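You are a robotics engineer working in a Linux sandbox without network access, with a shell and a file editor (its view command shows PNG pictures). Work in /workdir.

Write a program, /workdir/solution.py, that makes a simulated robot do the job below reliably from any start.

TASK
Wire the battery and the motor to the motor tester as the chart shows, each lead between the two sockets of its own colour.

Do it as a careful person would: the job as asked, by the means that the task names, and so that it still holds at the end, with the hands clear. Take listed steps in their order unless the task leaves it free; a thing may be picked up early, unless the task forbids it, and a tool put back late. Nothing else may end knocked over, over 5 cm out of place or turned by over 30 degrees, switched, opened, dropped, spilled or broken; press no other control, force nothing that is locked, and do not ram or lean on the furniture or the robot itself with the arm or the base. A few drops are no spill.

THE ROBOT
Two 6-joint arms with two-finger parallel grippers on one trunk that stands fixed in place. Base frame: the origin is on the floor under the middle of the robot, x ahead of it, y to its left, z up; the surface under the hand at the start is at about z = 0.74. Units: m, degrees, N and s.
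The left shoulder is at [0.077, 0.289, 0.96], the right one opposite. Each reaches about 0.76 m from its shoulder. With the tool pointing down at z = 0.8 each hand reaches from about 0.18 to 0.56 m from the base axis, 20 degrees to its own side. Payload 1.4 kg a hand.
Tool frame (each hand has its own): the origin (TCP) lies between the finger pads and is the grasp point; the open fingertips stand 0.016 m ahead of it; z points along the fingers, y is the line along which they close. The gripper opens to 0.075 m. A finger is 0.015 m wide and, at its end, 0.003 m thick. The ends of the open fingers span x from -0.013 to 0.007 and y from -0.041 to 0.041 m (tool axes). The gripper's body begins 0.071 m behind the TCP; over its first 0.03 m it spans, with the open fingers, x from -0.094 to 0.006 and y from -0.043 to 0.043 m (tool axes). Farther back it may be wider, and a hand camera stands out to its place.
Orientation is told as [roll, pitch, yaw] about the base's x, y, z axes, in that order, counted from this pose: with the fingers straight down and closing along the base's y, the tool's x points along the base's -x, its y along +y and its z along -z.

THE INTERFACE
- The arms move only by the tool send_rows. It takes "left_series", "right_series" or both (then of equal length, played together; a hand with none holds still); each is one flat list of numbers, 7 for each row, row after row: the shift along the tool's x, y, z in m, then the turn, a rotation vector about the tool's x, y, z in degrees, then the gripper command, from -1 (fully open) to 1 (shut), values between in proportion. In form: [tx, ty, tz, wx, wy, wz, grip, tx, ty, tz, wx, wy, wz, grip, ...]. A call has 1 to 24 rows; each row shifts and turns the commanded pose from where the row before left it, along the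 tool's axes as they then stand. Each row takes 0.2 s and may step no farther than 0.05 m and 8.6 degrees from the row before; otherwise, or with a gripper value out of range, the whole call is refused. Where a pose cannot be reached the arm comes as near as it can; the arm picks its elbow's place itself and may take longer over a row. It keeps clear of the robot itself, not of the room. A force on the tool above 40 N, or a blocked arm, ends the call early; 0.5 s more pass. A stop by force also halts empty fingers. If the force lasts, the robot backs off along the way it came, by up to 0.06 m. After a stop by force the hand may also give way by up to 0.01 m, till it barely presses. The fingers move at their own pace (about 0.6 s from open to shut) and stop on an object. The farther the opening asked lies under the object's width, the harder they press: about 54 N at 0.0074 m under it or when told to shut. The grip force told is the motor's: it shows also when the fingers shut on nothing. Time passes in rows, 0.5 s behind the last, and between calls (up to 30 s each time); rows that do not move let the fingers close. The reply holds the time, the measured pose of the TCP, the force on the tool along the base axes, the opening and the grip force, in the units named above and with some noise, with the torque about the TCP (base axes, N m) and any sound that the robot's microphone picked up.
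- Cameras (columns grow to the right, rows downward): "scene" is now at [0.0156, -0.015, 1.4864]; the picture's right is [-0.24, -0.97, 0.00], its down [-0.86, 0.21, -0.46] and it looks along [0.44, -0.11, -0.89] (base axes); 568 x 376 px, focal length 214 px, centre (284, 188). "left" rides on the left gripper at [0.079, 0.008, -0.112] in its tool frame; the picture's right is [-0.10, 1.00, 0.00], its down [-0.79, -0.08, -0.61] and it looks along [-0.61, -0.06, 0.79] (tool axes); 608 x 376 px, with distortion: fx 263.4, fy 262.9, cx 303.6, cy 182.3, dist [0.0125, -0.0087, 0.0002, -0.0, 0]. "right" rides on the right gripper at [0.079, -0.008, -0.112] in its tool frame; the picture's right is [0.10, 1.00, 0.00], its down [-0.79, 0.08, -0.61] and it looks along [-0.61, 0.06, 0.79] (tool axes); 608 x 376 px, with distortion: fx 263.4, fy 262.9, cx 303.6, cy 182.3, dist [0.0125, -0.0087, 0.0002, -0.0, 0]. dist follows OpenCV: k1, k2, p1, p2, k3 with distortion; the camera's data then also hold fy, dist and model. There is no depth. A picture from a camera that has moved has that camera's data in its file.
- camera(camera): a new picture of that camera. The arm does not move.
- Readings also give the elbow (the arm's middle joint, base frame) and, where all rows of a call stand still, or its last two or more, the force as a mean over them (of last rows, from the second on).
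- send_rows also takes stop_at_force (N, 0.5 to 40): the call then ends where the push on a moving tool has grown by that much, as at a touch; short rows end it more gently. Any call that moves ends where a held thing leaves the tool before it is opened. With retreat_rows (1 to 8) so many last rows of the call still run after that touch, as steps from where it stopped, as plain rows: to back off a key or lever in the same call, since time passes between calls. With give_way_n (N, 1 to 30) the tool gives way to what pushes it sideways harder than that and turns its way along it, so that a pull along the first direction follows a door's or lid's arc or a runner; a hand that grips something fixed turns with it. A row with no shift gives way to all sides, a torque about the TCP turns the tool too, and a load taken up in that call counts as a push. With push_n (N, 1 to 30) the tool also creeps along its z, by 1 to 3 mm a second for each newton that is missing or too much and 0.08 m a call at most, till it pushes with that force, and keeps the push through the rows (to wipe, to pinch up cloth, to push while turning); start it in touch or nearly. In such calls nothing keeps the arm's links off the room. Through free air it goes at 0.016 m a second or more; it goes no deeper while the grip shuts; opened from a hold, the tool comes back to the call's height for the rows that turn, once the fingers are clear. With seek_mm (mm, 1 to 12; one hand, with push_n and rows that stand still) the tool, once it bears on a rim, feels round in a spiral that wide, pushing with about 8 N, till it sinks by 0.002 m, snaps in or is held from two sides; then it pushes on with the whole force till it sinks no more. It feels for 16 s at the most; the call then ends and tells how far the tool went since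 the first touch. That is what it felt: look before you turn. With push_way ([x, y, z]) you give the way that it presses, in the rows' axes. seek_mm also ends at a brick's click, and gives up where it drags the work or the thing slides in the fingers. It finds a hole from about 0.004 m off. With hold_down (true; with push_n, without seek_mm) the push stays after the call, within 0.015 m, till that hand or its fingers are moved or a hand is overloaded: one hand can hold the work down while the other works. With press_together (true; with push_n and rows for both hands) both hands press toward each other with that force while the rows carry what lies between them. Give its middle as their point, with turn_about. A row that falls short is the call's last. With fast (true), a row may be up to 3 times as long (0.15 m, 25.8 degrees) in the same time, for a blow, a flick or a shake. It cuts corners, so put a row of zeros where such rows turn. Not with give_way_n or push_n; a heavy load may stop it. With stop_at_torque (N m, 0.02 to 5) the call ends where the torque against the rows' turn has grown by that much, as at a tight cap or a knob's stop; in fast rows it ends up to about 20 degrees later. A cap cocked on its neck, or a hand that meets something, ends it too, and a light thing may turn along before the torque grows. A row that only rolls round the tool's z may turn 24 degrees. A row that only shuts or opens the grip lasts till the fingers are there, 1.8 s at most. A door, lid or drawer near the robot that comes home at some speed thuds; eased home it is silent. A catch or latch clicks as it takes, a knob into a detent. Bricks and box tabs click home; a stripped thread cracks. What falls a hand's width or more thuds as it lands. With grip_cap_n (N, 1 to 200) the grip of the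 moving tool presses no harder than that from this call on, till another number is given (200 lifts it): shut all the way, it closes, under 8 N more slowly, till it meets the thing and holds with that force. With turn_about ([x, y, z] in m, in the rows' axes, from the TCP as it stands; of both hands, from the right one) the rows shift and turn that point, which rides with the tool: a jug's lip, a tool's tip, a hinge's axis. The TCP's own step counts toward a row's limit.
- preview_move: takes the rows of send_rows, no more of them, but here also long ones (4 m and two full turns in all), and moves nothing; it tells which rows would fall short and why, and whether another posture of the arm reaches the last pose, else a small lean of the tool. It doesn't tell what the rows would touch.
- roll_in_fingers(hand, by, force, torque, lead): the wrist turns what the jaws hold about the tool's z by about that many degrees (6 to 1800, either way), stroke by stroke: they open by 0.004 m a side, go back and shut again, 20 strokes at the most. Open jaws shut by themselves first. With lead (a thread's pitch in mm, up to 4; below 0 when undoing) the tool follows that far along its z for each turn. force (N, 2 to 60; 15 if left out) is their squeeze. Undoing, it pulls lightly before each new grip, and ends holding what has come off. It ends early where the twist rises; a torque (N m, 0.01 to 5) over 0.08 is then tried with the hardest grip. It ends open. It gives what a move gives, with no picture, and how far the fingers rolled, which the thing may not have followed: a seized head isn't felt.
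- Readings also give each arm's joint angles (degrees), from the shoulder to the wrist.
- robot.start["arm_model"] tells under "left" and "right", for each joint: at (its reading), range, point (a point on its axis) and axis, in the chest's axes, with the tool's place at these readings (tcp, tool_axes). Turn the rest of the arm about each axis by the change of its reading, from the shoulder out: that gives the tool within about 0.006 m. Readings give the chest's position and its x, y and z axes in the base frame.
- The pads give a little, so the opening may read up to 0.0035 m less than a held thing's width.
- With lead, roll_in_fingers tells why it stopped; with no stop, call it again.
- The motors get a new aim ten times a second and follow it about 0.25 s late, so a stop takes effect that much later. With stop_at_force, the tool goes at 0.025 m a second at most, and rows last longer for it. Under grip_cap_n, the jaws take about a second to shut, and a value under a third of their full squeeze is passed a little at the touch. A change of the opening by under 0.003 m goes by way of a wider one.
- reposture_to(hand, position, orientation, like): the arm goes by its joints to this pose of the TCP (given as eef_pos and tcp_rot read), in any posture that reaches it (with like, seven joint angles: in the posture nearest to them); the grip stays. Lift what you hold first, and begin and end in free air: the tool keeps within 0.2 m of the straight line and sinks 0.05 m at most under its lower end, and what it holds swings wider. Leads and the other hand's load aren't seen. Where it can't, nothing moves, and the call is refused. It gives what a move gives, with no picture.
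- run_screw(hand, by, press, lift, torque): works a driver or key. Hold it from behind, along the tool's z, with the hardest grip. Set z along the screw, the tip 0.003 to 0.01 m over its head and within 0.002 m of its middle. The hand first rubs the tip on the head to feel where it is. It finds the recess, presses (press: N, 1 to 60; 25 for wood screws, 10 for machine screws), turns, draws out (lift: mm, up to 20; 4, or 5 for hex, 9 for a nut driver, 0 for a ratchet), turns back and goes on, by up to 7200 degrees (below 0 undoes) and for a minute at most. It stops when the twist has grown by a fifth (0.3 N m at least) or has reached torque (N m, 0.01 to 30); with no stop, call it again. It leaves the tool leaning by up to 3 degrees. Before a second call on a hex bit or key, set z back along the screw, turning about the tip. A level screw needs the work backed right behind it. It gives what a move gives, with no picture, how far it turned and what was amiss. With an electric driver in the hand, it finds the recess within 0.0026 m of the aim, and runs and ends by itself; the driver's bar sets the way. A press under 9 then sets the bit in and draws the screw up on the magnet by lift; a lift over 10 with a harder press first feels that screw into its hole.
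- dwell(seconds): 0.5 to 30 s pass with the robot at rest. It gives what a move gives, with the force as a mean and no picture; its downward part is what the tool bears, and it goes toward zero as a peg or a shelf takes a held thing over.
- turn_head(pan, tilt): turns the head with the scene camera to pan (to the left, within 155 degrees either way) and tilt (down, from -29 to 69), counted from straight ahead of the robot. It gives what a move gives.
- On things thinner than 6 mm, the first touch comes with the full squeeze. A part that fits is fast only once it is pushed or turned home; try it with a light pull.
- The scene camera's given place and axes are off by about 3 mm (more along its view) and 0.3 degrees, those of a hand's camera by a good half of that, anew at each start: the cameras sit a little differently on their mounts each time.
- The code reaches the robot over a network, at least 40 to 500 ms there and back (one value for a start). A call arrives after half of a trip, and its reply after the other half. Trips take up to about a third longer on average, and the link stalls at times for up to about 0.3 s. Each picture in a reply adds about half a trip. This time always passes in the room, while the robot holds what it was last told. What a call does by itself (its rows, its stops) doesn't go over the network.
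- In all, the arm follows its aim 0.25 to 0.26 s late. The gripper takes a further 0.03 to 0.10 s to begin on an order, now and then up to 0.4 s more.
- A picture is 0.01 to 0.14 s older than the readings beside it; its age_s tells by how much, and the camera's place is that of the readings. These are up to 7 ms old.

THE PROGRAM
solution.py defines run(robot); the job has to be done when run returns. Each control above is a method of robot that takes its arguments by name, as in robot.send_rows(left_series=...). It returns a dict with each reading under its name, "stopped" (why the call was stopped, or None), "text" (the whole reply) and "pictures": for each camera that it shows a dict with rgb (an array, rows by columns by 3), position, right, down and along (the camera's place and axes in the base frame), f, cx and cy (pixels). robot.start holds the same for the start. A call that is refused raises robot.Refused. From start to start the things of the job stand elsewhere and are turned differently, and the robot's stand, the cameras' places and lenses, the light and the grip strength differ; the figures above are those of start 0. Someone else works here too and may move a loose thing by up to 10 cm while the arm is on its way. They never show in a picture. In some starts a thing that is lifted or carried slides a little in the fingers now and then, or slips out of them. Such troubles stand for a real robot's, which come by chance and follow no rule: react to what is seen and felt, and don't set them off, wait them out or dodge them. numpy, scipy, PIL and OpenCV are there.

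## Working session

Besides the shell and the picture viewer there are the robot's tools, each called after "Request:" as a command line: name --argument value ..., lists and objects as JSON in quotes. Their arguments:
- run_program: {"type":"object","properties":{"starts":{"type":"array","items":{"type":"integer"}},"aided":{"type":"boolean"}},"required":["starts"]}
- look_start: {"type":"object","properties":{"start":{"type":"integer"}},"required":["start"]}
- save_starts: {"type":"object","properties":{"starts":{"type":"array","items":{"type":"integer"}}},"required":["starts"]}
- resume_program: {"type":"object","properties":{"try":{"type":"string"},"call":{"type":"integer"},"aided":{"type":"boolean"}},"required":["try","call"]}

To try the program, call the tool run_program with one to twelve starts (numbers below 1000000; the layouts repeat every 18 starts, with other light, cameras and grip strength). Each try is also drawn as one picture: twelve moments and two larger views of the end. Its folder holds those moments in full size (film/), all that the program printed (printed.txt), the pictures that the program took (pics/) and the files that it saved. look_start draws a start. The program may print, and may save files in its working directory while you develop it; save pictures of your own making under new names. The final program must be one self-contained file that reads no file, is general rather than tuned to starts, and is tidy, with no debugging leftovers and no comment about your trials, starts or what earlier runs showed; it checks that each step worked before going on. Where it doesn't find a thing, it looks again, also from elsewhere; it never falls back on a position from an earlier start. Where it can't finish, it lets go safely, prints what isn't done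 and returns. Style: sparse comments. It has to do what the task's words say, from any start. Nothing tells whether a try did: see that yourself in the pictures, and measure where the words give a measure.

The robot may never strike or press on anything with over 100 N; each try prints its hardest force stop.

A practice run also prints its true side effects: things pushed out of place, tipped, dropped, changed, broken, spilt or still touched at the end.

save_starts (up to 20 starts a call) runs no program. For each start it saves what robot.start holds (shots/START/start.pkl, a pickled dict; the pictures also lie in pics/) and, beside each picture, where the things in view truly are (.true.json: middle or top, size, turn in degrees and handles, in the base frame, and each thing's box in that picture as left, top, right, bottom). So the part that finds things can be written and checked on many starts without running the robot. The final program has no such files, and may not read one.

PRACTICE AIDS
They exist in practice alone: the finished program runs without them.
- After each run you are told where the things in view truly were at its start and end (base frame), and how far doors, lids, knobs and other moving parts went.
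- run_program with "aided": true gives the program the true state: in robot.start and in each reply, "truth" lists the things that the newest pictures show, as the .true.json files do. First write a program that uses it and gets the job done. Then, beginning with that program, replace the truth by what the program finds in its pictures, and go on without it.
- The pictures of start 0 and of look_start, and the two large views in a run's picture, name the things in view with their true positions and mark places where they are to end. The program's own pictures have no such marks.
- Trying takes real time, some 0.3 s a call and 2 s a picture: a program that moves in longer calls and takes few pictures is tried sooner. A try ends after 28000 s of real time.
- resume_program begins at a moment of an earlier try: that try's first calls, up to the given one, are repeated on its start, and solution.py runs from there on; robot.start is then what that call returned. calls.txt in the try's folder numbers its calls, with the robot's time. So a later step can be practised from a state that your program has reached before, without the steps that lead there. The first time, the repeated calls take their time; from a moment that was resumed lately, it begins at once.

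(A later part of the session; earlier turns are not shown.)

Request:
run_program --starts '[0,1,2,5]' --aided true

```text
start 0: the program ran to its end; ended at 1072 s after 561 calls; force stops 0; side effects: none; picture: runs/013_start0/film.png
truly, at the start (base frame, m): black lead middle [0.349, 0.218, 0.743]; black plug middle [0.438, 0.244, 0.746], turned -89.0 degrees; black plug middle [0.439, 0.196, 0.746], turned -89.0 degrees; orange lead middle [0.321, 0.086, 0.743]; orange plug middle [0.412, 0.064, 0.746], turned -118.0 degrees; orange plug middle [0.389, 0.022, 0.746], turned -118.0 degrees; red lead middle [0.356, -0.057, 0.743]; red plug middle [0.444, -0.027, 0.746], turned -86.0 degrees; red plug middle [0.447, -0.074, 0.746], turned -86.0 degrees; blue lead middle [0.301, -0.125, 0.743]; blue plug middle [0.393, -0.114, 0.746], turned -98.0 degrees; blue plug middle [0.386, -0.162, 0.746], turned -98.0 degrees; yellow lead middle [0.295, -0.308, 0.743]; yellow plug middle [0.36, -0.242, 0.746], turned -59.0 degrees; yellow plug middle [0.385, -0.284, 0.746], turned -59.0 degrees; brown card tray left inner wall middle [0.363, -0.386, 0.741], turned to 0.0 degrees (shut 90.0, open 0.0)
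truly, at the end (base frame, m): black lead middle [0.405, 0.058, 0.772]; black plug middle [0.481, -0.006, 0.77], turned -91.0 degrees; black plug middle [0.481, 0.12, 0.77], turned -89.0 degrees; orange lead middle [0.433, -0.182, 0.76]; orange plug middle [0.481, -0.243, 0.77], turned -90.0 degrees; orange plug middle [0.481, -0.102, 0.77], turned -89.0 degrees; red lead middle [0.412, 0.083, 0.759]; red plug middle [0.481, 0.022, 0.77], turned -91.0 degrees; red plug middle [0.481, 0.15, 0.77], turned -88.0 degrees; blue lead middle [0.4, -0.117, 0.766]; blue plug middle [0.481, -0.046, 0.77], turned -89.0 degrees; blue plug middle [0.481, -0.187, 0.77], turned -91.0 degrees; yellow lead middle [0.41, -0.145, 0.765]; yellow plug middle [0.481, -0.215, 0.77], turned -90.0 degrees; yellow plug middle [0.481, -0.074, 0.77], turned -89.0 degrees; brown card tray left inner wall middle [0.363, -0.386, 0.741], turned to 0.0 degrees (shut 90.0, open 0.0)
truly, parts that move: brown card tray left inner wall turns from 90 (shut) to 0 (open) degrees: 0 at the start, 0 to 0 on the way, 0 at the end; brown card tray left wall top turns from 90 (shut) to 0 (open) degrees: 0 at the start, 0 to 0 on the way, 0 at the end; brown card tray left front ear turns from 90 (shut) to 0 (open) degrees: 0 at the start, 0 to 0 on the way, 0 at the end
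Not sure: the black plug is in the battery, but was not heard to snap in.
Not sure: the yellow plug is in the motor, but was not heard to snap in.
END calls 561 pictures 138 filled 10 real 1121 cpu 27

start 1: the program ran to its end; ended at 525 s after 336 calls; force stops 0; side effects: none; picture: runs/013_start1/film.png
truly, at the start (base frame, m): black lead middle [0.283, 0.241, 0.743]; black plug middle [0.371, 0.272, 0.746], turned -86.0 degrees; black plug middle [0.374, 0.224, 0.746], turned -86.0 degrees; orange lead middle [0.369, 0.152, 0.743]; orange plug middle [0.458, 0.177, 0.746], turned -89.0 degrees; orange plug middle [0.459, 0.129, 0.746], turned -89.0 degrees; red lead middle [0.343, 0.057, 0.743]; red plug middle [0.43, 0.091, 0.746], turned -84.0 degrees; red plug middle [0.435, 0.043, 0.746], turned -84.0 degrees; blue lead middle [0.317, -0.016, 0.743]; blue plug middle [0.406, 0.01, 0.746], turned -88.0 degrees; blue plug middle [0.407, -0.038, 0.746], turned -88.0 degrees; yellow lead middle [0.302, -0.116, 0.743]; yellow plug middle [0.395, -0.108, 0.746], turned -100.0 degrees; yellow plug middle [0.387, -0.155, 0.746], turned -100.0 degrees; brown card tray left inner wall middle [0.413, -0.286, 0.741], turned to 0.0 degrees (shut 90.0, open 0.0)
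truly, at the end (base frame, m): black lead middle [0.457, 0.152, 0.767]; black plug middle [0.531, 0.094, 0.77], turned -90.0 degrees; black plug middle [0.531, 0.22, 0.77], turned -89.0 degrees; orange lead middle [0.456, -0.074, 0.769]; orange plug middle [0.531, -0.143, 0.77], turned -90.0 degrees; orange plug middle [0.531, -0.002, 0.77], turned -89.0 degrees; red lead middle [0.447, 0.186, 0.755]; red plug middle [0.53, 0.25, 0.77], turned -89.0 degrees; red plug middle [0.53, 0.122, 0.77], turned -90.0 degrees; blue lead middle [0.45, -0.017, 0.755]; blue plug middle [0.531, 0.054, 0.77], turned -89.0 degrees; blue plug middle [0.531, -0.087, 0.77], turned -91.0 degrees; yellow lead middle [0.449, -0.042, 0.757]; yellow plug middle [0.531, 0.026, 0.77], turned -89.0 degrees; yellow plug middle [0.531, -0.115, 0.77], turned -90.0 degrees; brown card tray left front ear middle [0.324, -0.347, 0.741], turned to 0.0 degrees (shut 90.0, open 0.0)
truly, parts that move: brown card tray left inner wall turns from 90 (shut) to 0 (open) degrees: 0 at the start, 0 to 0 on the way, 0 at the end; brown card tray left front ear turns from 90 (shut) to 0 (open) degrees: 0 at the start, 0 to 0 on the way, 0 at the end
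END calls 336 pictures 83 filled 10 real 619 cpu 19

start 2: the program ran to its end; ended at 2765 s after 1901 calls; force stops 0; side effects: none; picture: runs/013_start2/film.png
truly, at the start (base frame, m): black lead middle [0.345, 0.071, 0.743]; black plug middle [0.408, 0.139, 0.746], turned -58.0 degrees; black plug middle [0.434, 0.098, 0.746], turned -58.0 degrees; orange lead middle [0.232, -0.071, 0.743]; orange plug middle [0.318, -0.036, 0.746], turned -83.0 degrees; orange plug middle [0.324, -0.084, 0.746], turned -83.0 degrees; red lead middle [0.338, -0.082, 0.743]; red plug middle [0.421, -0.042, 0.746], turned -79.0 degrees; red plug middle [0.43, -0.09, 0.746], turned -79.0 degrees; blue lead middle [0.267, -0.138, 0.743]; blue plug middle [0.355, -0.163, 0.746], turned -121.0 degrees; blue plug middle [0.331, -0.204, 0.746], turned -121.0 degrees; yellow lead middle [0.358, -0.209, 0.743]; yellow plug middle [0.417, -0.134, 0.746], turned -76.0 degrees; yellow plug middle [0.429, -0.181, 0.746], turned -76.0 degrees; brown card tray left inner wall middle [0.363, -0.436, 0.741], turned to 0.0 degrees (shut 90.0, open 0.0)
truly, at the end (base frame, m): black lead middle [0.446, -0.013, 0.776]; black plug middle [0.481, 0.07, 0.77], turned -89.0 degrees; black plug middle [0.48, -0.056, 0.77], turned -91.0 degrees; orange lead middle [0.369, -0.173, 0.757]; orange plug middle [0.355, -0.231, 0.748], turned -155.0 degrees; orange plug middle [0.481, -0.152, 0.77], turned -90.0 degrees; red lead middle [0.41, 0.038, 0.76]; red plug middle [0.48, -0.028, 0.77], turned -91.0 degrees; red plug middle [0.481, 0.1, 0.77], turned -89.0 degrees; blue lead middle [0.399, -0.167, 0.757]; blue plug middle [0.48, -0.096, 0.77], turned -89.0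 degrees; blue plug middle [0.48, -0.237, 0.77], turned -91.0 degrees; yellow lead middle [0.402, -0.205, 0.755]; yellow plug middle [0.481, -0.124, 0.77], turned -90.0 degrees; yellow plug middle [0.481, -0.265, 0.77], turned -91.0 degrees; brown card tray left inner wall middle [0.363, -0.436, 0.741], turned to 0.0 degrees (shut 90.0, open 0.0)
truly, parts that move: brown card tray left inner wall turns from 90 (shut) to 0 (open) degrees: 0 at the start, 0 to 0 on the way, 0 at the end; brown card tray left front ear turns from 90 (shut) to 0 (open) degrees: 0 at the start, 0 to 0 on the way, 0 at the end; brown card tray left wall top turns from 90 (shut) to 0 (open) degrees: 0 at the start, 0 to 0 on the way, 0 at the end; brown card tray left outer wall turns from 90 (shut) to 0 (open) degrees: 0 at the start, 0 to 0 on the way, 0 at the end
Not done: the orange lead is not plugged into the motor.
END calls 1901 pictures 446 filled 9 real 3419 cpu 78

start 5: the program ran to its end; ended at 1088 s after 666 calls; force stops 0; side effects: none; picture: runs/013_start5/film.png
truly, at the start (base frame, m): black lead middle [0.282, 0.379, 0.743]; black plug middle [0.375, 0.375, 0.746], turned -107.0 degrees; black plug middle [0.361, 0.329, 0.746], turned -107.0 degrees; orange lead middle [0.271, 0.205, 0.743]; orange plug middle [0.363, 0.217, 0.746], turned -97.0 degrees; orange plug middle [0.357, 0.17, 0.746], turned -97.0 degrees; red lead middle [0.23, 0.121, 0.743]; red plug middle [0.322, 0.131, 0.746], turned -99.0 degrees; red plug middle [0.315, 0.084, 0.746], turned -99.0 degrees; blue lead middle [0.223, 0.031, 0.743]; blue plug middle [0.315, 0.041, 0.746], turned -99.0 degrees; blue plug middle [0.308, -0.007, 0.746], turned -99.0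 degrees; yellow lead middle [0.241, -0.069, 0.743]; yellow plug middle [0.334, -0.064, 0.746], turned -102.0 degrees; yellow plug middle [0.324, -0.111, 0.746], turned -102.0 degrees; brown card tray left inner wall middle [0.313, -0.236, 0.741], turned to 0.0 degrees (shut 90.0, open 0.0)
truly, at the end (base frame, m): black lead middle [0.36, 0.203, 0.759]; black plug middle [0.431, 0.144, 0.77], turned -90.0 degrees; black plug middle [0.43, 0.27, 0.77], turned -89.0 degrees; orange lead middle [0.362, -0.024, 0.76]; orange plug middle [0.431, -0.093, 0.77], turned -91.0 degrees; orange plug middle [0.431, 0.048, 0.77], turned -89.0 degrees; red lead middle [0.359, 0.245, 0.763]; red plug middle [0.43, 0.172, 0.77], turned -91.0 degrees; red plug middle [0.43, 0.3, 0.77], turned -89.0 degrees; blue lead middle [0.223, 0.03, 0.743]; blue plug middle [0.316, 0.041, 0.746], turned -101.0 degrees; blue plug middle [0.305, -0.018, 0.746], turned -105.0 degrees; yellow lead middle [0.36, 0.008, 0.763]; yellow plug middle [0.431, -0.065, 0.77], turned -91.0 degrees; yellow plug middle [0.431, 0.076, 0.77], turned -89.0 degrees; brown card tray left outer wall middle [0.313, -0.295, 0.741], turned to 0.0 degrees (shut 90.0, open 0.0)
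truly, parts that move: brown card tray left inner wall turns from 90 (shut) to 0 (open) degrees: 0 at the start, 0 to 0 on the way, 0 at the end; brown card tray left front ear turns from 90 (shut) to 0 (open) degrees: 0 at the start, 0 to 0 on the way, 0 at the end; brown card tray left outer wall turns from 90 (shut) to 0 (open) degrees: 0 at the start, 0 to 0 on the way, 0 at the end; brown card tray left wall top turns from 90 (shut) to 0 (open) degrees: 0 at the start, 0 to 0 on the way, 0 at the end
Not done: the blue lead is not plugged into the tester.
Not done: the blue lead is not plugged into the motor.
END calls 666 pictures 172 filled 8 real 953 cpu 44
```

```bash
cd /workdir; cut -c1-230 runs/013_start1/trace.txt | head -120
```

```text
    #3 p0 fingers True [ 0.6  1.7 -0.7]
    #8 p2 fingers True [ 0.3  1.  -1.4]
    #12 p4 scan right red(425 95 y6 q0.98 c0.00) red(430 48 y6 q0.95 c0.00) bla(370 227 y6 q0.77 c0.01) blu(402 15 y2 q0.97 c0.00) blu(403 -33 y2 q0.95 c0.03) yel(390 -103 y-10 q0.95 c0.00) yel(382 -150 y-8 q0.84 c0.01) ora(454 18
    #17 p6 scan left red(421 91 y7 q0.94 c0.14) red(426 44 y7 q0.90 c0.17) bla(364 224 y5 q0.88 c0.00) bla(360 271 y5 q0.81 c0.00) blu(399 -37 y3 q0.88 c0.00) blu(398 10 y3 q0.78 c0.07) yel(388 -108 y-9 q0.94 c0.00) yel(382 -150 y
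#17 p6 survey True {'battery': array([0.5258, 0.2361, 0.0238]), 'tester': array([0.5284, 0.0621, 0.0143]), 'motor': array([ 0.531 , -0.1134,  0.0126])}
#17 p6 t=22 PLAN right blue (399 -37 746.0 y3 p0.4) lean 20  motor  cost 0.2 blu[406 10 746 y2 t90] blu[407 -38 746 y2 t90]
    #21 p7 scan right blu(397 -36 y2 q0.98 c0.00) blu(395 12 y2 q0.96 c0.01)
    #21 p7 follow True (397 -36 745.7 y2 p1.4)
    #23 p8 follow True (396 -36 745.7 y2 p1.2)
    #27 p8 soft w 10.9
    #28 p8 close True h 0.9 w 10.6
    #29 p9 watch far q0.87 (10 0 -16.5 y0 p20.2) w 10.6 world (398 -36 745.3 y2 p-0.2) blu[406 10 746 y2 t90] blu[408 -38 746 y2 t90]
    #33 p10 watch far q0.89 (10 0 -16.8 y0 p19.6) w 10.6 world (481 -87 767.2 y1 p-0.6) blu[411 12 746 y55 t90] blu[487 -88 768 y0 t90]
    #35 p11 watch near q0.90 (10 0 -17.0 y0 p19.7) w 10.6 world (503 -83 769.1 y1 p-0.3) blu[416 18 746 y57 t90] blu[510 -85 770 y0 t90]
    #37 p12 watch near q0.95 (10 0 -17.2 y0 p19.5) w 10.6 world (505 -85 769.7 y1 p0.3) blu[416 18 746 y58 t90] blu[511 -87 771 y0 t89]
    #39 p12 push 4 from [-2.2 -1.2  0. ] depth 6.7 [ 8.3 -0.8  0.3] [-0.9, 1.5, -0.6]
      #40 right ['heard: snap'] [-8.4, 1.0, -1.5]
    #40 p12 push 13 from [ 8.3 -0.8  0.3] depth 15.7 [20.9 -2.2  2.9] [-8.4, 1.0, -1.5]
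    #41 p12 push 0 from [20.9 -2.2  2.9] depth 16.2 [16.2  0.6 -0.1] [-0.9, -1.0, -0.3]
    #43 p12 IN ('motor', 'blue') blu[419 17 746 y65 t90] blu[531 -87 770 y0 t90]
    #46 p13 scan right red(419 92 y7 q0.99 c0.00) red(425 44 y7 q0.98 c0.04) bla(363 225 y6 q0.93 c0.00) bla(360 271 y5 q0.81 c0.00) blu(410 18 y65 q0.88 c0.05) yel(388 -107 y-9 q0.90 c0.05) yel(364 -152 y170 q0.78 c0.01) ora(447 
#46 p13 t=66 PLAN right blue (410 18 745.9 y65 p0.4) lean 26  tester  cost 0.5 blu[419 17 746 y65 t90] blu[531 -87 770 y0 t90]
    #49 p14 scan right blu(409 17 y65 q0.85 c0.00)
    #49 p14 follow True (409 18 745.7 y65 p1.3)
    #51 p15 follow True (409 18 745.6 y65 p1.1)
    #54 p15 soft w 11.2
    #55 p15 close True h 0.6 w 10.9
    #56 p16 watch far q0.68 (11 0 -19.8 y-0 p25.2) w 10.9 world (411 21 744.2 y65 p-1.0) blu[420 17 746 y66 t90] blu[531 -87 770 y0 t90]
    #60 p17 watch far q0.98 (12 0 -19.9 y-0 p25.0) w 10.9 world (476 57 765.8 y2 p0.1) blu[483 55 768 y2 t89] blu[531 -87 770 y0 t90]
    #62 p18 watch near q0.85 (12 0 -20.0 y-0 p24.8) w 10.9 world (500 58 770.4 y0 p-0.8) blu[506 55 772 y0 t90] blu[531 -87 770 y0 t90]
    #64 p19 watch near q0.89 (12 0 -20.1 y-0 p24.8) w 10.9 world (503 56 770.0 y0 p-0.2) blu[510 54 772 y0 t89] blu[531 -87 770 y0 t90]
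    #66 p19 push 4 from [-2.1  0.2 -0.1] depth 8.3 [ 9.9 -0.8 -0. ] [-6.4, -2.2, -2.3]
      #67 right ['heard: snap'] [-5.6, 4.8, 0.5]
    #67 p19 push 13 from [ 9.9 -0.8 -0. ] depth 18.0 [23.2 -2.7  2. ] [-5.6, 4.8, 0.5]
    #68 p19 push 0 from [23.2 -2.7  2. ] depth 17.4 [17.4  2.2 -0.6] [-2.6, -3.9, -2.4]
    #70 p19 IN ('tester', 'blue') blu[531 54 770 y1 t90] blu[531 -87 770 y0 t90]
    #73 p20 scan right red(420 92 y7 q0.98 c0.00) red(425 45 y7 q0.96 c0.10) bla(364 225 y5 q0.93 c0.00) bla(360 273 y5 q0.93 c0.00) yel(378 -154 y-9 q0.92 c0.00) yel(388 -107 y-10 q0.86 c0.02) ora(449 131 y1 q0.99 c0.00) ora(448 
#73 p20 t=108 PLAN left yellow (388 -107 746.0 y-10 p0.2) lean 20  tester  cost 0.2 yel[396 -107 746 y-10 t90] yel[387 -155 746 y-10 t90]
    #77 p21 scan left yel(387 -105 y-9 q1.00 c0.00) yel(377 -153 y-10 q0.95 c0.02)
    #77 p21 follow True (387 -105 745.9 y-9 p2.0)
    #79 p22 follow True (387 -105 746.0 y-9 p2.3)
    #83 p22 soft w 11.1
    #84 p22 close True h 3.1 w 10.8
    #85 p23 watch far q1.00 (9 -0 -18.3 y-0 p21.5) w 10.8 world (387 -105 746.1 y-10 p1.5) yel[396 -108 746 y-10 t90] yel[387 -155 746 y-10 t90]
    #89 p24 watch far q0.80 (9 -0 -18.3 y-0 p21.1) w 10.8 world (478 28 771.9 y1 p-1.1) yel[488 23 773 y1 t92] yel[392 -133 746 y-74 t90]
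    #91 p25 watch near q0.67 (9 -0 -18.4 y-0 p21.1) w 10.8 world (499 29 768.9 y1 p-0.3) yel[509 24 771 y0 t91] yel[393 -131 746 y-77 t90]
    #93 p26 watch near q0.67 (9 -0 -18.4 y-0 p21.1) w 10.8 world (500 31 769.6 y1 p0.0) yel[510 26 771 y0 t91] yel[393 -131 746 y-78 t90]
    #95 p26 push 4 from [-1.5  0.1 -0. ] depth 4.9 [ 6.5  1.1 -1.1] [-3.8, 0.9, -1.0]
    #96 p26 push 13 from [ 6.5  1.1 -1.1] depth 13.3 [18.5  3.5 -0.6] [-12.5, 0.2, -0.2]
    #97 p26 push 15 from [18.5  3.5 -0.6] depth 14.6 [20.6  3.3  0.9] [-8.0, -3.3, 0.0]
      #98 left ['heard: snap'] [-19.9, 1.5, -4.5]
    #98 p26 push 17 from [20.6  3.3  0.9] depth 16.4 [23.2  4.3  0.5] [-19.9, 1.5, -4.5]
    #99 p26 push 0 from [23.2  4.3  0.5] depth 16.9 [16.9 -1.7 -1.8] [4.5, -2.8, -1.7]
    #101 p26 IN ('tester', 'yellow') yel[531 26 770 y0 t91] yel[395 -128 746 y-85 t90]
    #104 p27 scan left red(416 96 y7 q0.97 c0.00) bla(364 225 y5 q0.93 c0.00) bla(360 273 y5 q0.93 c0.00) yel(385 -124 y-84 q0.92 c0.00) ora(445 134 y1 q1.00 c0.00) ora(443 183 y1 q0.99 c0.00)
#104 p27 t=158 PLAN right yellow (385 -124 746.0 y-84 p0.2) lean 8  None RELAY (438 -127 746.0 y0 p0.0) cost 0.7 yel[531 26 770 y0 t91] yel[395 -128 746 y-85 t90]
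    #108 p28 scan right yel(385 -124 y-85 q0.90 c0.00)
    #108 p28 follow True (385 -124 745.8 y-84 p1.5)
    #110 p29 follow True (384 -125 745.6 y-84 p1.3)
    #113 p29 soft w 11.1
    #114 p29 close True h 0.4 w 11.0
    #115 p30 watch far q1.00 (12 0 -12.4 y0 p8.8) w 11.0 world (385 -124 746.0 y-84 p0.8) yel[531 26 770 y0 t91] yel[395 -128 746 y-85 t90]
    #124 p31 scan right red(421 49 y7 q0.98 c0.00) red(416 95 y7 q0.98 c0.00) bla(359 228 y6 q0.92 c0.00) bla(354 275 y7 q0.84 c0.01) yel(435 -130 y-49 q0.97 c0.00) ora(445 134 y1 q1.00 c0.00) ora(443 182 y1 q0.97 c0.00)
#124 p31 t=192 PLAN right yellow (435 -130 746.1 y-49 p-0.1) lean 20  motor  cost 0.0 yel[531 26 770 y0 t91] yel[446 -135 746 y-49 t90]
    #127 p32 scan right yel(435 -130 y-49 q0.97 c0.00)
    #127 p32 follow True (435 -130 745.9 y-49 p0.7)
    #129 p33 follow True (434 -131 745.9 y-49 p1.1)
    #132 p33 soft w 11.2
    #133 p33 close True h 0.7 w 11.2
    #134 p34 watch far q1.00 (10 0 -15.7 y-0 p20.6) w 11.2 world (435 -130 746.1 y-49 p0.6) yel[531 26 770 y0 t91] yel[446 -134 746 y-50 t90]
    #138 p35 watch far q0.94 (10 0 -15.7 y-0 p20.6) w 11.1 world (476 -107 767.0 y1 p0.2) yel[531 26 770 y0 t91] yel[487 -113 768 y0 t91]
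    #140 p36 watch near q0.92 (10 0 -15.7 y-0 p20.5) w 11.1 world (499 -107 769.8 y1 p-0.6) yel[531 26 770 y0 t91] yel[510 -113 770 y1 t91]
    #142 p37 watch near q0.92 (10 0 -15.8 y0 p20.5) w 11.1 world (501 -109 770.1 y1 p-0.0) yel[531 26 770 y0 t91] yel[511 -115 771 y0 t91]
    #144 p37 push 4 from [-2.1 -0.5  0.4] depth 6.2 [ 7.8 -0.9  0.5] [-2.5, 1.3, 0.2]
      #145 right ['heard: snap'] [-14.6, -0.1, -1.4]
    #145 p37 push 13 from [ 7.8 -0.9  0.5] depth 14.3 [19.5 -1.7  2.3] [-14.6, -0.1, -1.4]
    #146 p37 push 0 from [19.5 -1.7  2.3] depth 15.4 [15.4  0.   0.2] [-0.5, 1.4, 0.4]
    #148 p37 IN ('motor', 'yellow') yel[531 26 770 y1 t91] yel[531 -115 770 y0 t91]
    #151 p38 scan right red(415 95 y7 q0.99 c0.00) red(421 48 y7 q0.99 c0.00) bla(359 228 y6 q0.90 c0.00) bla(354 275 y7 q0.84 c0.01) ora(445 134 y1 q1.00 c0.00) ora(443 182 y1 q0.96 c0.00)
#151 p38 t=233 PLAN left orange (445 134 746.0 y1 p0.1) lean 20  tester  cost 0.2 ora[458 177 746 y1 t90] ora[459 129 746 y1 t90]
    #155 p39 scan left ora(443 183 y2 q1.00 c0.00) ora(445 134 y1 q0.98 c0.00)
    #155 p39 follow True (445 134 745.7 y1 p2.2)
    #157 p40 follow True (444 135 745.8 y1 p2.3)
    #160 p40 soft w 11.1
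    #161 p40 close True h 0.8 w 10.7
    #162 p41 watch far q0.75 (9 -0 -16.1 y-0 p21.8) w 10.7 world (445 135 746.0 y1 p1.6) ora[458 177 746 y1 t90] ora[459 130 746 y1 t90]
    #166 p42 watch far q0.81 (11 -0 -18.8 y0 p17.3) w 10.7 world (475 5 764.8 y1 p-4.2) ora[448 149 746 y52 t87] ora[485 -1 766 y1 t92]
    #168 p43 watch near q0.75 (12 -0 -19.0 y0 p17.4) w 10.6 world (498 4 770.5 y1 p-0.5) ora[448 149 746 y51 t87] ora[509 -2 772 y1 t88]
    #170 p43 push 4 from [-1.2 -0.9  0.4] depth 8.2 [ 9.8  1.  -1.3] [-6.6, 4.4, -1.8]
      #171 left ['heard: snap'] [-8.0, -0.9, -4.5]
    #171 p43 push 13 from [ 9.8  1.  -1.3] depth 17.5 [22.7  3.1  0.8] [-8.0, -0.9, -4.5]
    #172 p43 push 0 from [22.7  3.1  0.8] depth 17.3 [17.3 -1.9 -2. ] [-2.6, 2.9, -2.5]
    #174 p43 IN ('tester', 'orange') ora[447 149 747 y52 t86] ora[531 -2 770 y0 t89]
    #177 p44 scan left red(421 49 y8 q0.90 c0.14) red(415 96 y7 q0.85 c0.09) bla(359 228 y6 q0.90 c0.00) bla(354 275 y7 q0.84 c0.01) ora(432 154 y54 q0.94 c0.04)
#177 p44 t=276 PLAN right orange (432 154 745.9 y54 p0.4) lean 26  motor  cost 0.7 ora[447 149 747 y52 t86] ora[531 -2 770 y0 t89]
    #181 p45 scan right ora(431 155 y52 q0.89 c0.00)
    #181 p45 follow True (432 156 745.5 y53 p5.1)
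    #183 p46 follow True (432 156 745.6 y53 p5.1)
    #187 p46 soft w 11.3
    #188 p46 close True h 1.3 w 10.9
    #189 p47 watch far q0.81 (9 0 -17.9 y-0 p30.3) w 10.9 world (433 157 746.1 y52 p3.6) ora[448 149 747 y52 t86] ora[531 -2 770 y0 t89]
    #193 p48 watch far q0.72 (9 0 -18.1 y-0 p30.2) w 10.9 world (478 -134 770.5 y1 p-0.7) ora[488 -140 771 y1 t90] ora[531 -2 770 y0 t89]
    #195 p49 watch near q0.58 (9 0 -18.1 y-0 p30.1) w 10.9 world (499 -136 769.8 y1 p-0.4) ora[509 -142 771 y0 t90] ora[531 -2 770 y0 t90]
    #197 p49 push 4 from [-1.9 -1.   0.8] depth 6.4 [ 8.  -0.9  0.9] [-5.7, 0.5, -1.6]
      #198 right ['heard: snap'] [-10.4, 0.2, -0.7]
    #198 p49 push 13 from [ 8.  -0.9  0.9] depth 14.5 [19.7 -1.6  2.7] [-10.4, 0.2, -0.7]
    #199 p49 push 0 from [19.7 -1.6  2.7] depth 15.9 [15.9  0.4  0.2] [0.0, -1.1, -2.8]
    #201 p49 IN ('motor', 'orange') ora[531 -143 770 y0 t89] ora[531 -2 770 y1 t90]
    #204 p50 scan right red(415 96 y7 q0.98 c0.00) red(421 49 y8 q0.97 c0.00) bla(354 275 y7 q0.84 c0.01) bla(358 227 y7 q0.81 c0.01)
#204 p50 t=322 PLAN left red (415 96 745.9 y7 p0.4) lean 20  battery  cost 0.2 red[430 91 746 y6 t90] red[435 44 746 y6 t90]
    #208 p51 scan left red(416 96 y7 q0.98 c0.01) red(421 49 y7 q0.89 c0.05)
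    #208 p51 follow True (416 96 745.6 y7 p2.2)
    #210 p52 follow True (416 96 745.5 y7 p2.2)
    #213 p52 soft w 11.0
    #214 p52 close True h 0.9 w 10.8
    #215 p53 watch far q0.88 (9 -0 -16.3 y-0 p21.6) w 10.8 world (416 96 746.2 y7 p1.3) red[430 91 746 y6 t90] red[435 44 746 y6 t90]
    #219 p54 watch far q0.88 (9 -0 -16.4 y-0 p21.5) w 10.8 world (470 249 768.4 y3 p-0.3) red[486 244 770 y2 t92] red[427 94 746 y-57 t90]
    #221 p55 watch near q0.86 (9 -0 -16.5 y-0 p21.2) w 10.8 world (493 252 771.5 y2 p-0.9) red[509 247 773 y2 t92] red[427 104 746 y-61 t90]
    #223 p56 watch near q0.77 (9 -0 -16.6 y-0 p21.1) w 10.8 world (493 255 770.6 y3 p0.3) red[509 249 772 y2 t91] red[427 104 746 y-62 t89]
    #225 p56 push 4 from [-2.3 -0.5 -0.6] depth 6.1 [ 7.7  1.  -1.2] [-4.5, 0.0, -3.3]
```

```bash
cd /workdir; grep -E "PLAN|IN |IN$|FAILED|RECOVER|TUG|DRAW|INSPECT|LOST|TOUCH HIGH|depth [a-z]|heard" runs/013_start0/trace.txt | cut -c1-200
```

```text
#14 p5 t=21 PLAN right red (433 -29 745.9 y4 p0.2) lean 20  tester  cost 0.0 red[444 -27 746 y4 t90] red[447 -74 746 y4 t90]
      #36 right ['heard: snap'] [-9.1, 2.6, 1.1]
    #39 p11 IN ('tester', 'red') red[481 22 770 y0 t91] red[446 -73 746 y-27 t90]
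#42 p12 t=72 PLAN left red (437 -77 746.0 y-26 p0.3) lean 20  battery  cost 0.2 red[481 22 770 y0 t91] red[446 -73 746 y-27 t90]
    #46 p13 PICK FAILED h 45.1 red[481 22 770 y0 t91] red[446 -73 746 y-27 t90]
#46 p13 t=82 PLAN left red (436 -75 745.9 y-27 p1.3) lean 20  battery  cost 0.0 red[481 22 770 y0 t91] red[446 -73 746 y-27 t90]
      #78 left ['heard: snap'] [-16.0, 0.4, -6.4]
    #81 p19 IN ('battery', 'red') red[481 22 770 y-1 t91] red[481 150 770 y2 t90]
#84 p20 t=154 PLAN right blue (376 -164 746.0 y-8 p0.6) lean 20  motor  cost 0.2 blu[393 -114 746 y-8 t90] blu[386 -162 746 y-8 t90]
      #104 right ['heard: snap'] [-7.9, -0.5, -5.0]
    #107 p25 IN ('motor', 'blue') blu[420 -91 746 y43 t90] blu[481 -187 770 y0 t90]
#110 p26 t=206 PLAN right blue (408 -94 746.0 y43 p0.1) lean 20  tester  cost 0.0 blu[420 -91 746 y43 t90] blu[481 -187 770 y0 t90]
      #130 right ['heard: snap'] [-9.5, 1.6, 2.7]
    #133 p31 IN ('tester', 'blue') blu[481 -46 770 y0 t91] blu[481 -187 770 y0 t90]
#136 p32 t=256 PLAN right yellow (348 -246 746.0 y32 p-0.1) lean 20  motor  cost 0.0 yel[360 -242 746 y31 t90] yel[385 -284 746 y31 t90]
      #157 right ['heard: snap'] [-12.2, -0.6, -1.2]
    #160 p38 IN ('motor', 'yellow') yel[480 -215 770 y0 t91] yel[419 -310 746 y-42 t90]
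#163 p39 t=307 PLAN right yellow (406 -313 746.0 y-42 p0.1) lean 20  tester  cost 0.0 yel[480 -215 770 y0 t91] yel[419 -310 746 y-42 t90]
      #186 right ['heard: snap'] [-16.0, -0.7, -5.3]
    #189 p45 IN ('tester', 'yellow') yel[480 -215 770 y-1 t91] yel[481 -74 770 y0 t91]
#192 p46 t=362 PLAN right orange (376 19 745.9 y-29 p0.2) lean 20  tester  cost 0.0 ora[418 72 746 y-25 t90] ora[389 22 746 y-28 t90]
      #215 right ['heard: snap'] [-17.4, -0.9, -3.7]
    #218 p52 IN ('tester', 'orange') ora[387 108 746 y75 t90] ora[481 -102 770 y0 t91]
#221 p53 t=416 PLAN right orange (374 105 746.0 y75 p0.1) lean 20  motor  cost 0.0 ora[387 108 746 y75 t90] ora[481 -102 770 y0 t91]
    #224 p54 PICK FAILED h 43.1 ora[387 108 746 y75 t90] ora[481 -102 770 y0 t91]
#224 p54 t=423 PLAN right orange (375 106 746.0 y74 p0.4) lean 20  motor  cost 0.0 ora[387 108 746 y75 t90] ora[481 -102 770 y0 t91]
    #228 p55 PICK FAILED h 46.7 ora[387 108 746 y75 t90] ora[481 -102 770 y0 t91]
#228 p55 t=429 PLAN left black (425 193 746.0 y1 p0.4) lean 20  battery  cost 0.2 bla[438 244 746 y1 t90] bla[439 196 746 y1 t90]
      #255 left ['heard: snap'] [0.2, 0.2, -4.0]
    #275 p63 IN WITHOUT SNAP ('battery', 'black') bla[429 231 746 y42 t90] bla[481 120 770 y1 t90]
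#278 p64 t=523 PLAN left black (416 228 746.0 y41 p0.3) lean 20  tester  cost 0.0 bla[429 231 746 y42 t90] bla[481 120 770 y1 t90]
      #299 left ['heard: snap'] [-17.7, 1.8, -2.5]
    #302 p69 IN ('tester', 'black') bla[481 -6 770 y-1 t91] bla[481 120 770 y1 t90]
#305 p70 t=576 PLAN right orange (374 107 746.0 y80 p0.3) lean 20  motor  cost 0.2 ora[387 107 746 y80 t90] ora[481 -102 770 y0 t91]
    #309 p71 PICK FAILED h 46.6 ora[387 107 746 y80 t90] ora[481 -102 770 y0 t91]
#309 p71 t=586 RECOVER orange ora[387 107 746 y80 t90] ora[481 -102 770 y0 t91]
#312 p72 t=590 INSPECT 2
    #314 p73 depth tester orange 12.5
    #316 p74 depth motor orange 0.0
#316 p74 DRAW_OUT ('tester', 'orange') ora[387 107 746 y80 t90] ora[481 -102 770 y0 t91]
      #326 right ['heard: pop'] [0.9, 0.5, -0.1]
      #341 right ['heard: snap'] [-10.7, 0.0, -5.1]
    #344 p79 IN ('tester', 'orange') ora[360 -162 746 y247 t90] ora[480 -102 770 y0 t90]
#347 p80 t=658 PLAN left orange (345 -163 745.9 y-113 p-0.3) lean 20  None RELAY (324 -43 746.0 y0 p0.0) cost 2.5 ora[360 -162 746 y247 t90] ora[480 -102 770 y0 t90]
    #351 p81 PICK FAILED h 43.4 ora[360 -162 746 y247 t90] ora[480 -102 770 y0 t90]
#351 p81 t=668 RECOVER orange ora[360 -162 746 y247 t90] ora[480 -102 770 y0 t90]
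#355 p82 t=677 RECOVER orange ora[360 -162 746 y247 t90] ora[480 -102 770 y0 t90]
#358 p83 t=684 RECOVER orange ora[360 -162 746 y247 t90] ora[480 -102 770 y0 t90]
#360 p84 t=688 INSPECT 2
    #363 p85 depth tester orange 13.3
    #365 p86 depth motor orange 0.0
#365 p86 DRAW_OUT ('tester', 'orange') ora[360 -162 746 y247 t90] ora[480 -102 770 y0 t90]
      #375 right ['heard: pop'] [-0.6, -0.7, 0.4]
      #390 right ['heard: snap'] [-9.1, 1.2, 2.2]
    #393 p91 IN ('tester', 'orange') ora[358 -160 746 y245 t90] ora[481 -102 770 y0 t90]
#396 p92 t=759 PLAN right orange (343 -162 745.9 y-114 p-0.3) lean 20 back None RELAY (384 -283 746.0 y-70 p0.0) cost 1.7 ora[358 -160 746 y245 t90] ora[481 -102 770 y0 t90]
    #399 p93 PICK FAILED h 46.9 ora[358 -160 746 y245 t90] ora[481 -102 770 y0 t90]
#399 p93 t=766 PLAN right orange (351 -149 746.0 y65 p-0.1) lean 20  motor  cost 0.0 ora[358 -160 746 y245 t90] ora[481 -102 770 y0 t90]
    #472 p120 PLUG_IN FAILED ('motor', 'orange') ora[444 -244 771 y179 t93] ora[481 -102 770 y1 t90]
#481 p121 t=912 PLAN right orange (367 -221 745.9 y127 p0.0) lean 8  None RELAY (383 -259 746.0 y0 p0.0) cost 0.7 ora[381 -218 746 y128 t90] ora[481 -102 770 y1 t90]
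#500 p125 t=952 PLAN right orange (366 -218 746.0 y84 p0.2) lean 20  motor  cost 0.0 ora[380 -215 746 y84 t90] ora[481 -102 770 y1 t90]
      #520 right ['heard: snap'] [-8.2, 0.5, -1.8]
    #523 p130 IN ('motor', 'orange') ora[481 -243 770 y0 t89] ora[481 -102 770 y1 t90]
#523 p130 t=1003 INSPECT 10
    #527 p131 depth battery red 14.4
    #527 p131 depth battery black 14.2
    #529 p132 depth battery black 14.1
    #529 p132 depth tester red 13.1
    #529 p132 depth tester black 13.3
    #529 p132 depth tester blue 13.3
    #529 p132 depth tester yellow 13.2
    #532 p133 depth tester black 0.0
    #532 p133 depth tester blue 13.9
    #532 p133 depth tester yellow 14.6
    #532 p133 depth tester orange 14.1
    #532 p133 depth motor blue 14.5
    #534 p134 depth motor blue 13.5
    #534 p134 depth motor yellow 11.9
    #534 p134 depth motor orange 14.0
Not sure: the black plug is in the battery, but was not heard to snap in.
Not sure: the yellow plug is in the motor, but was not heard to snap in.
```

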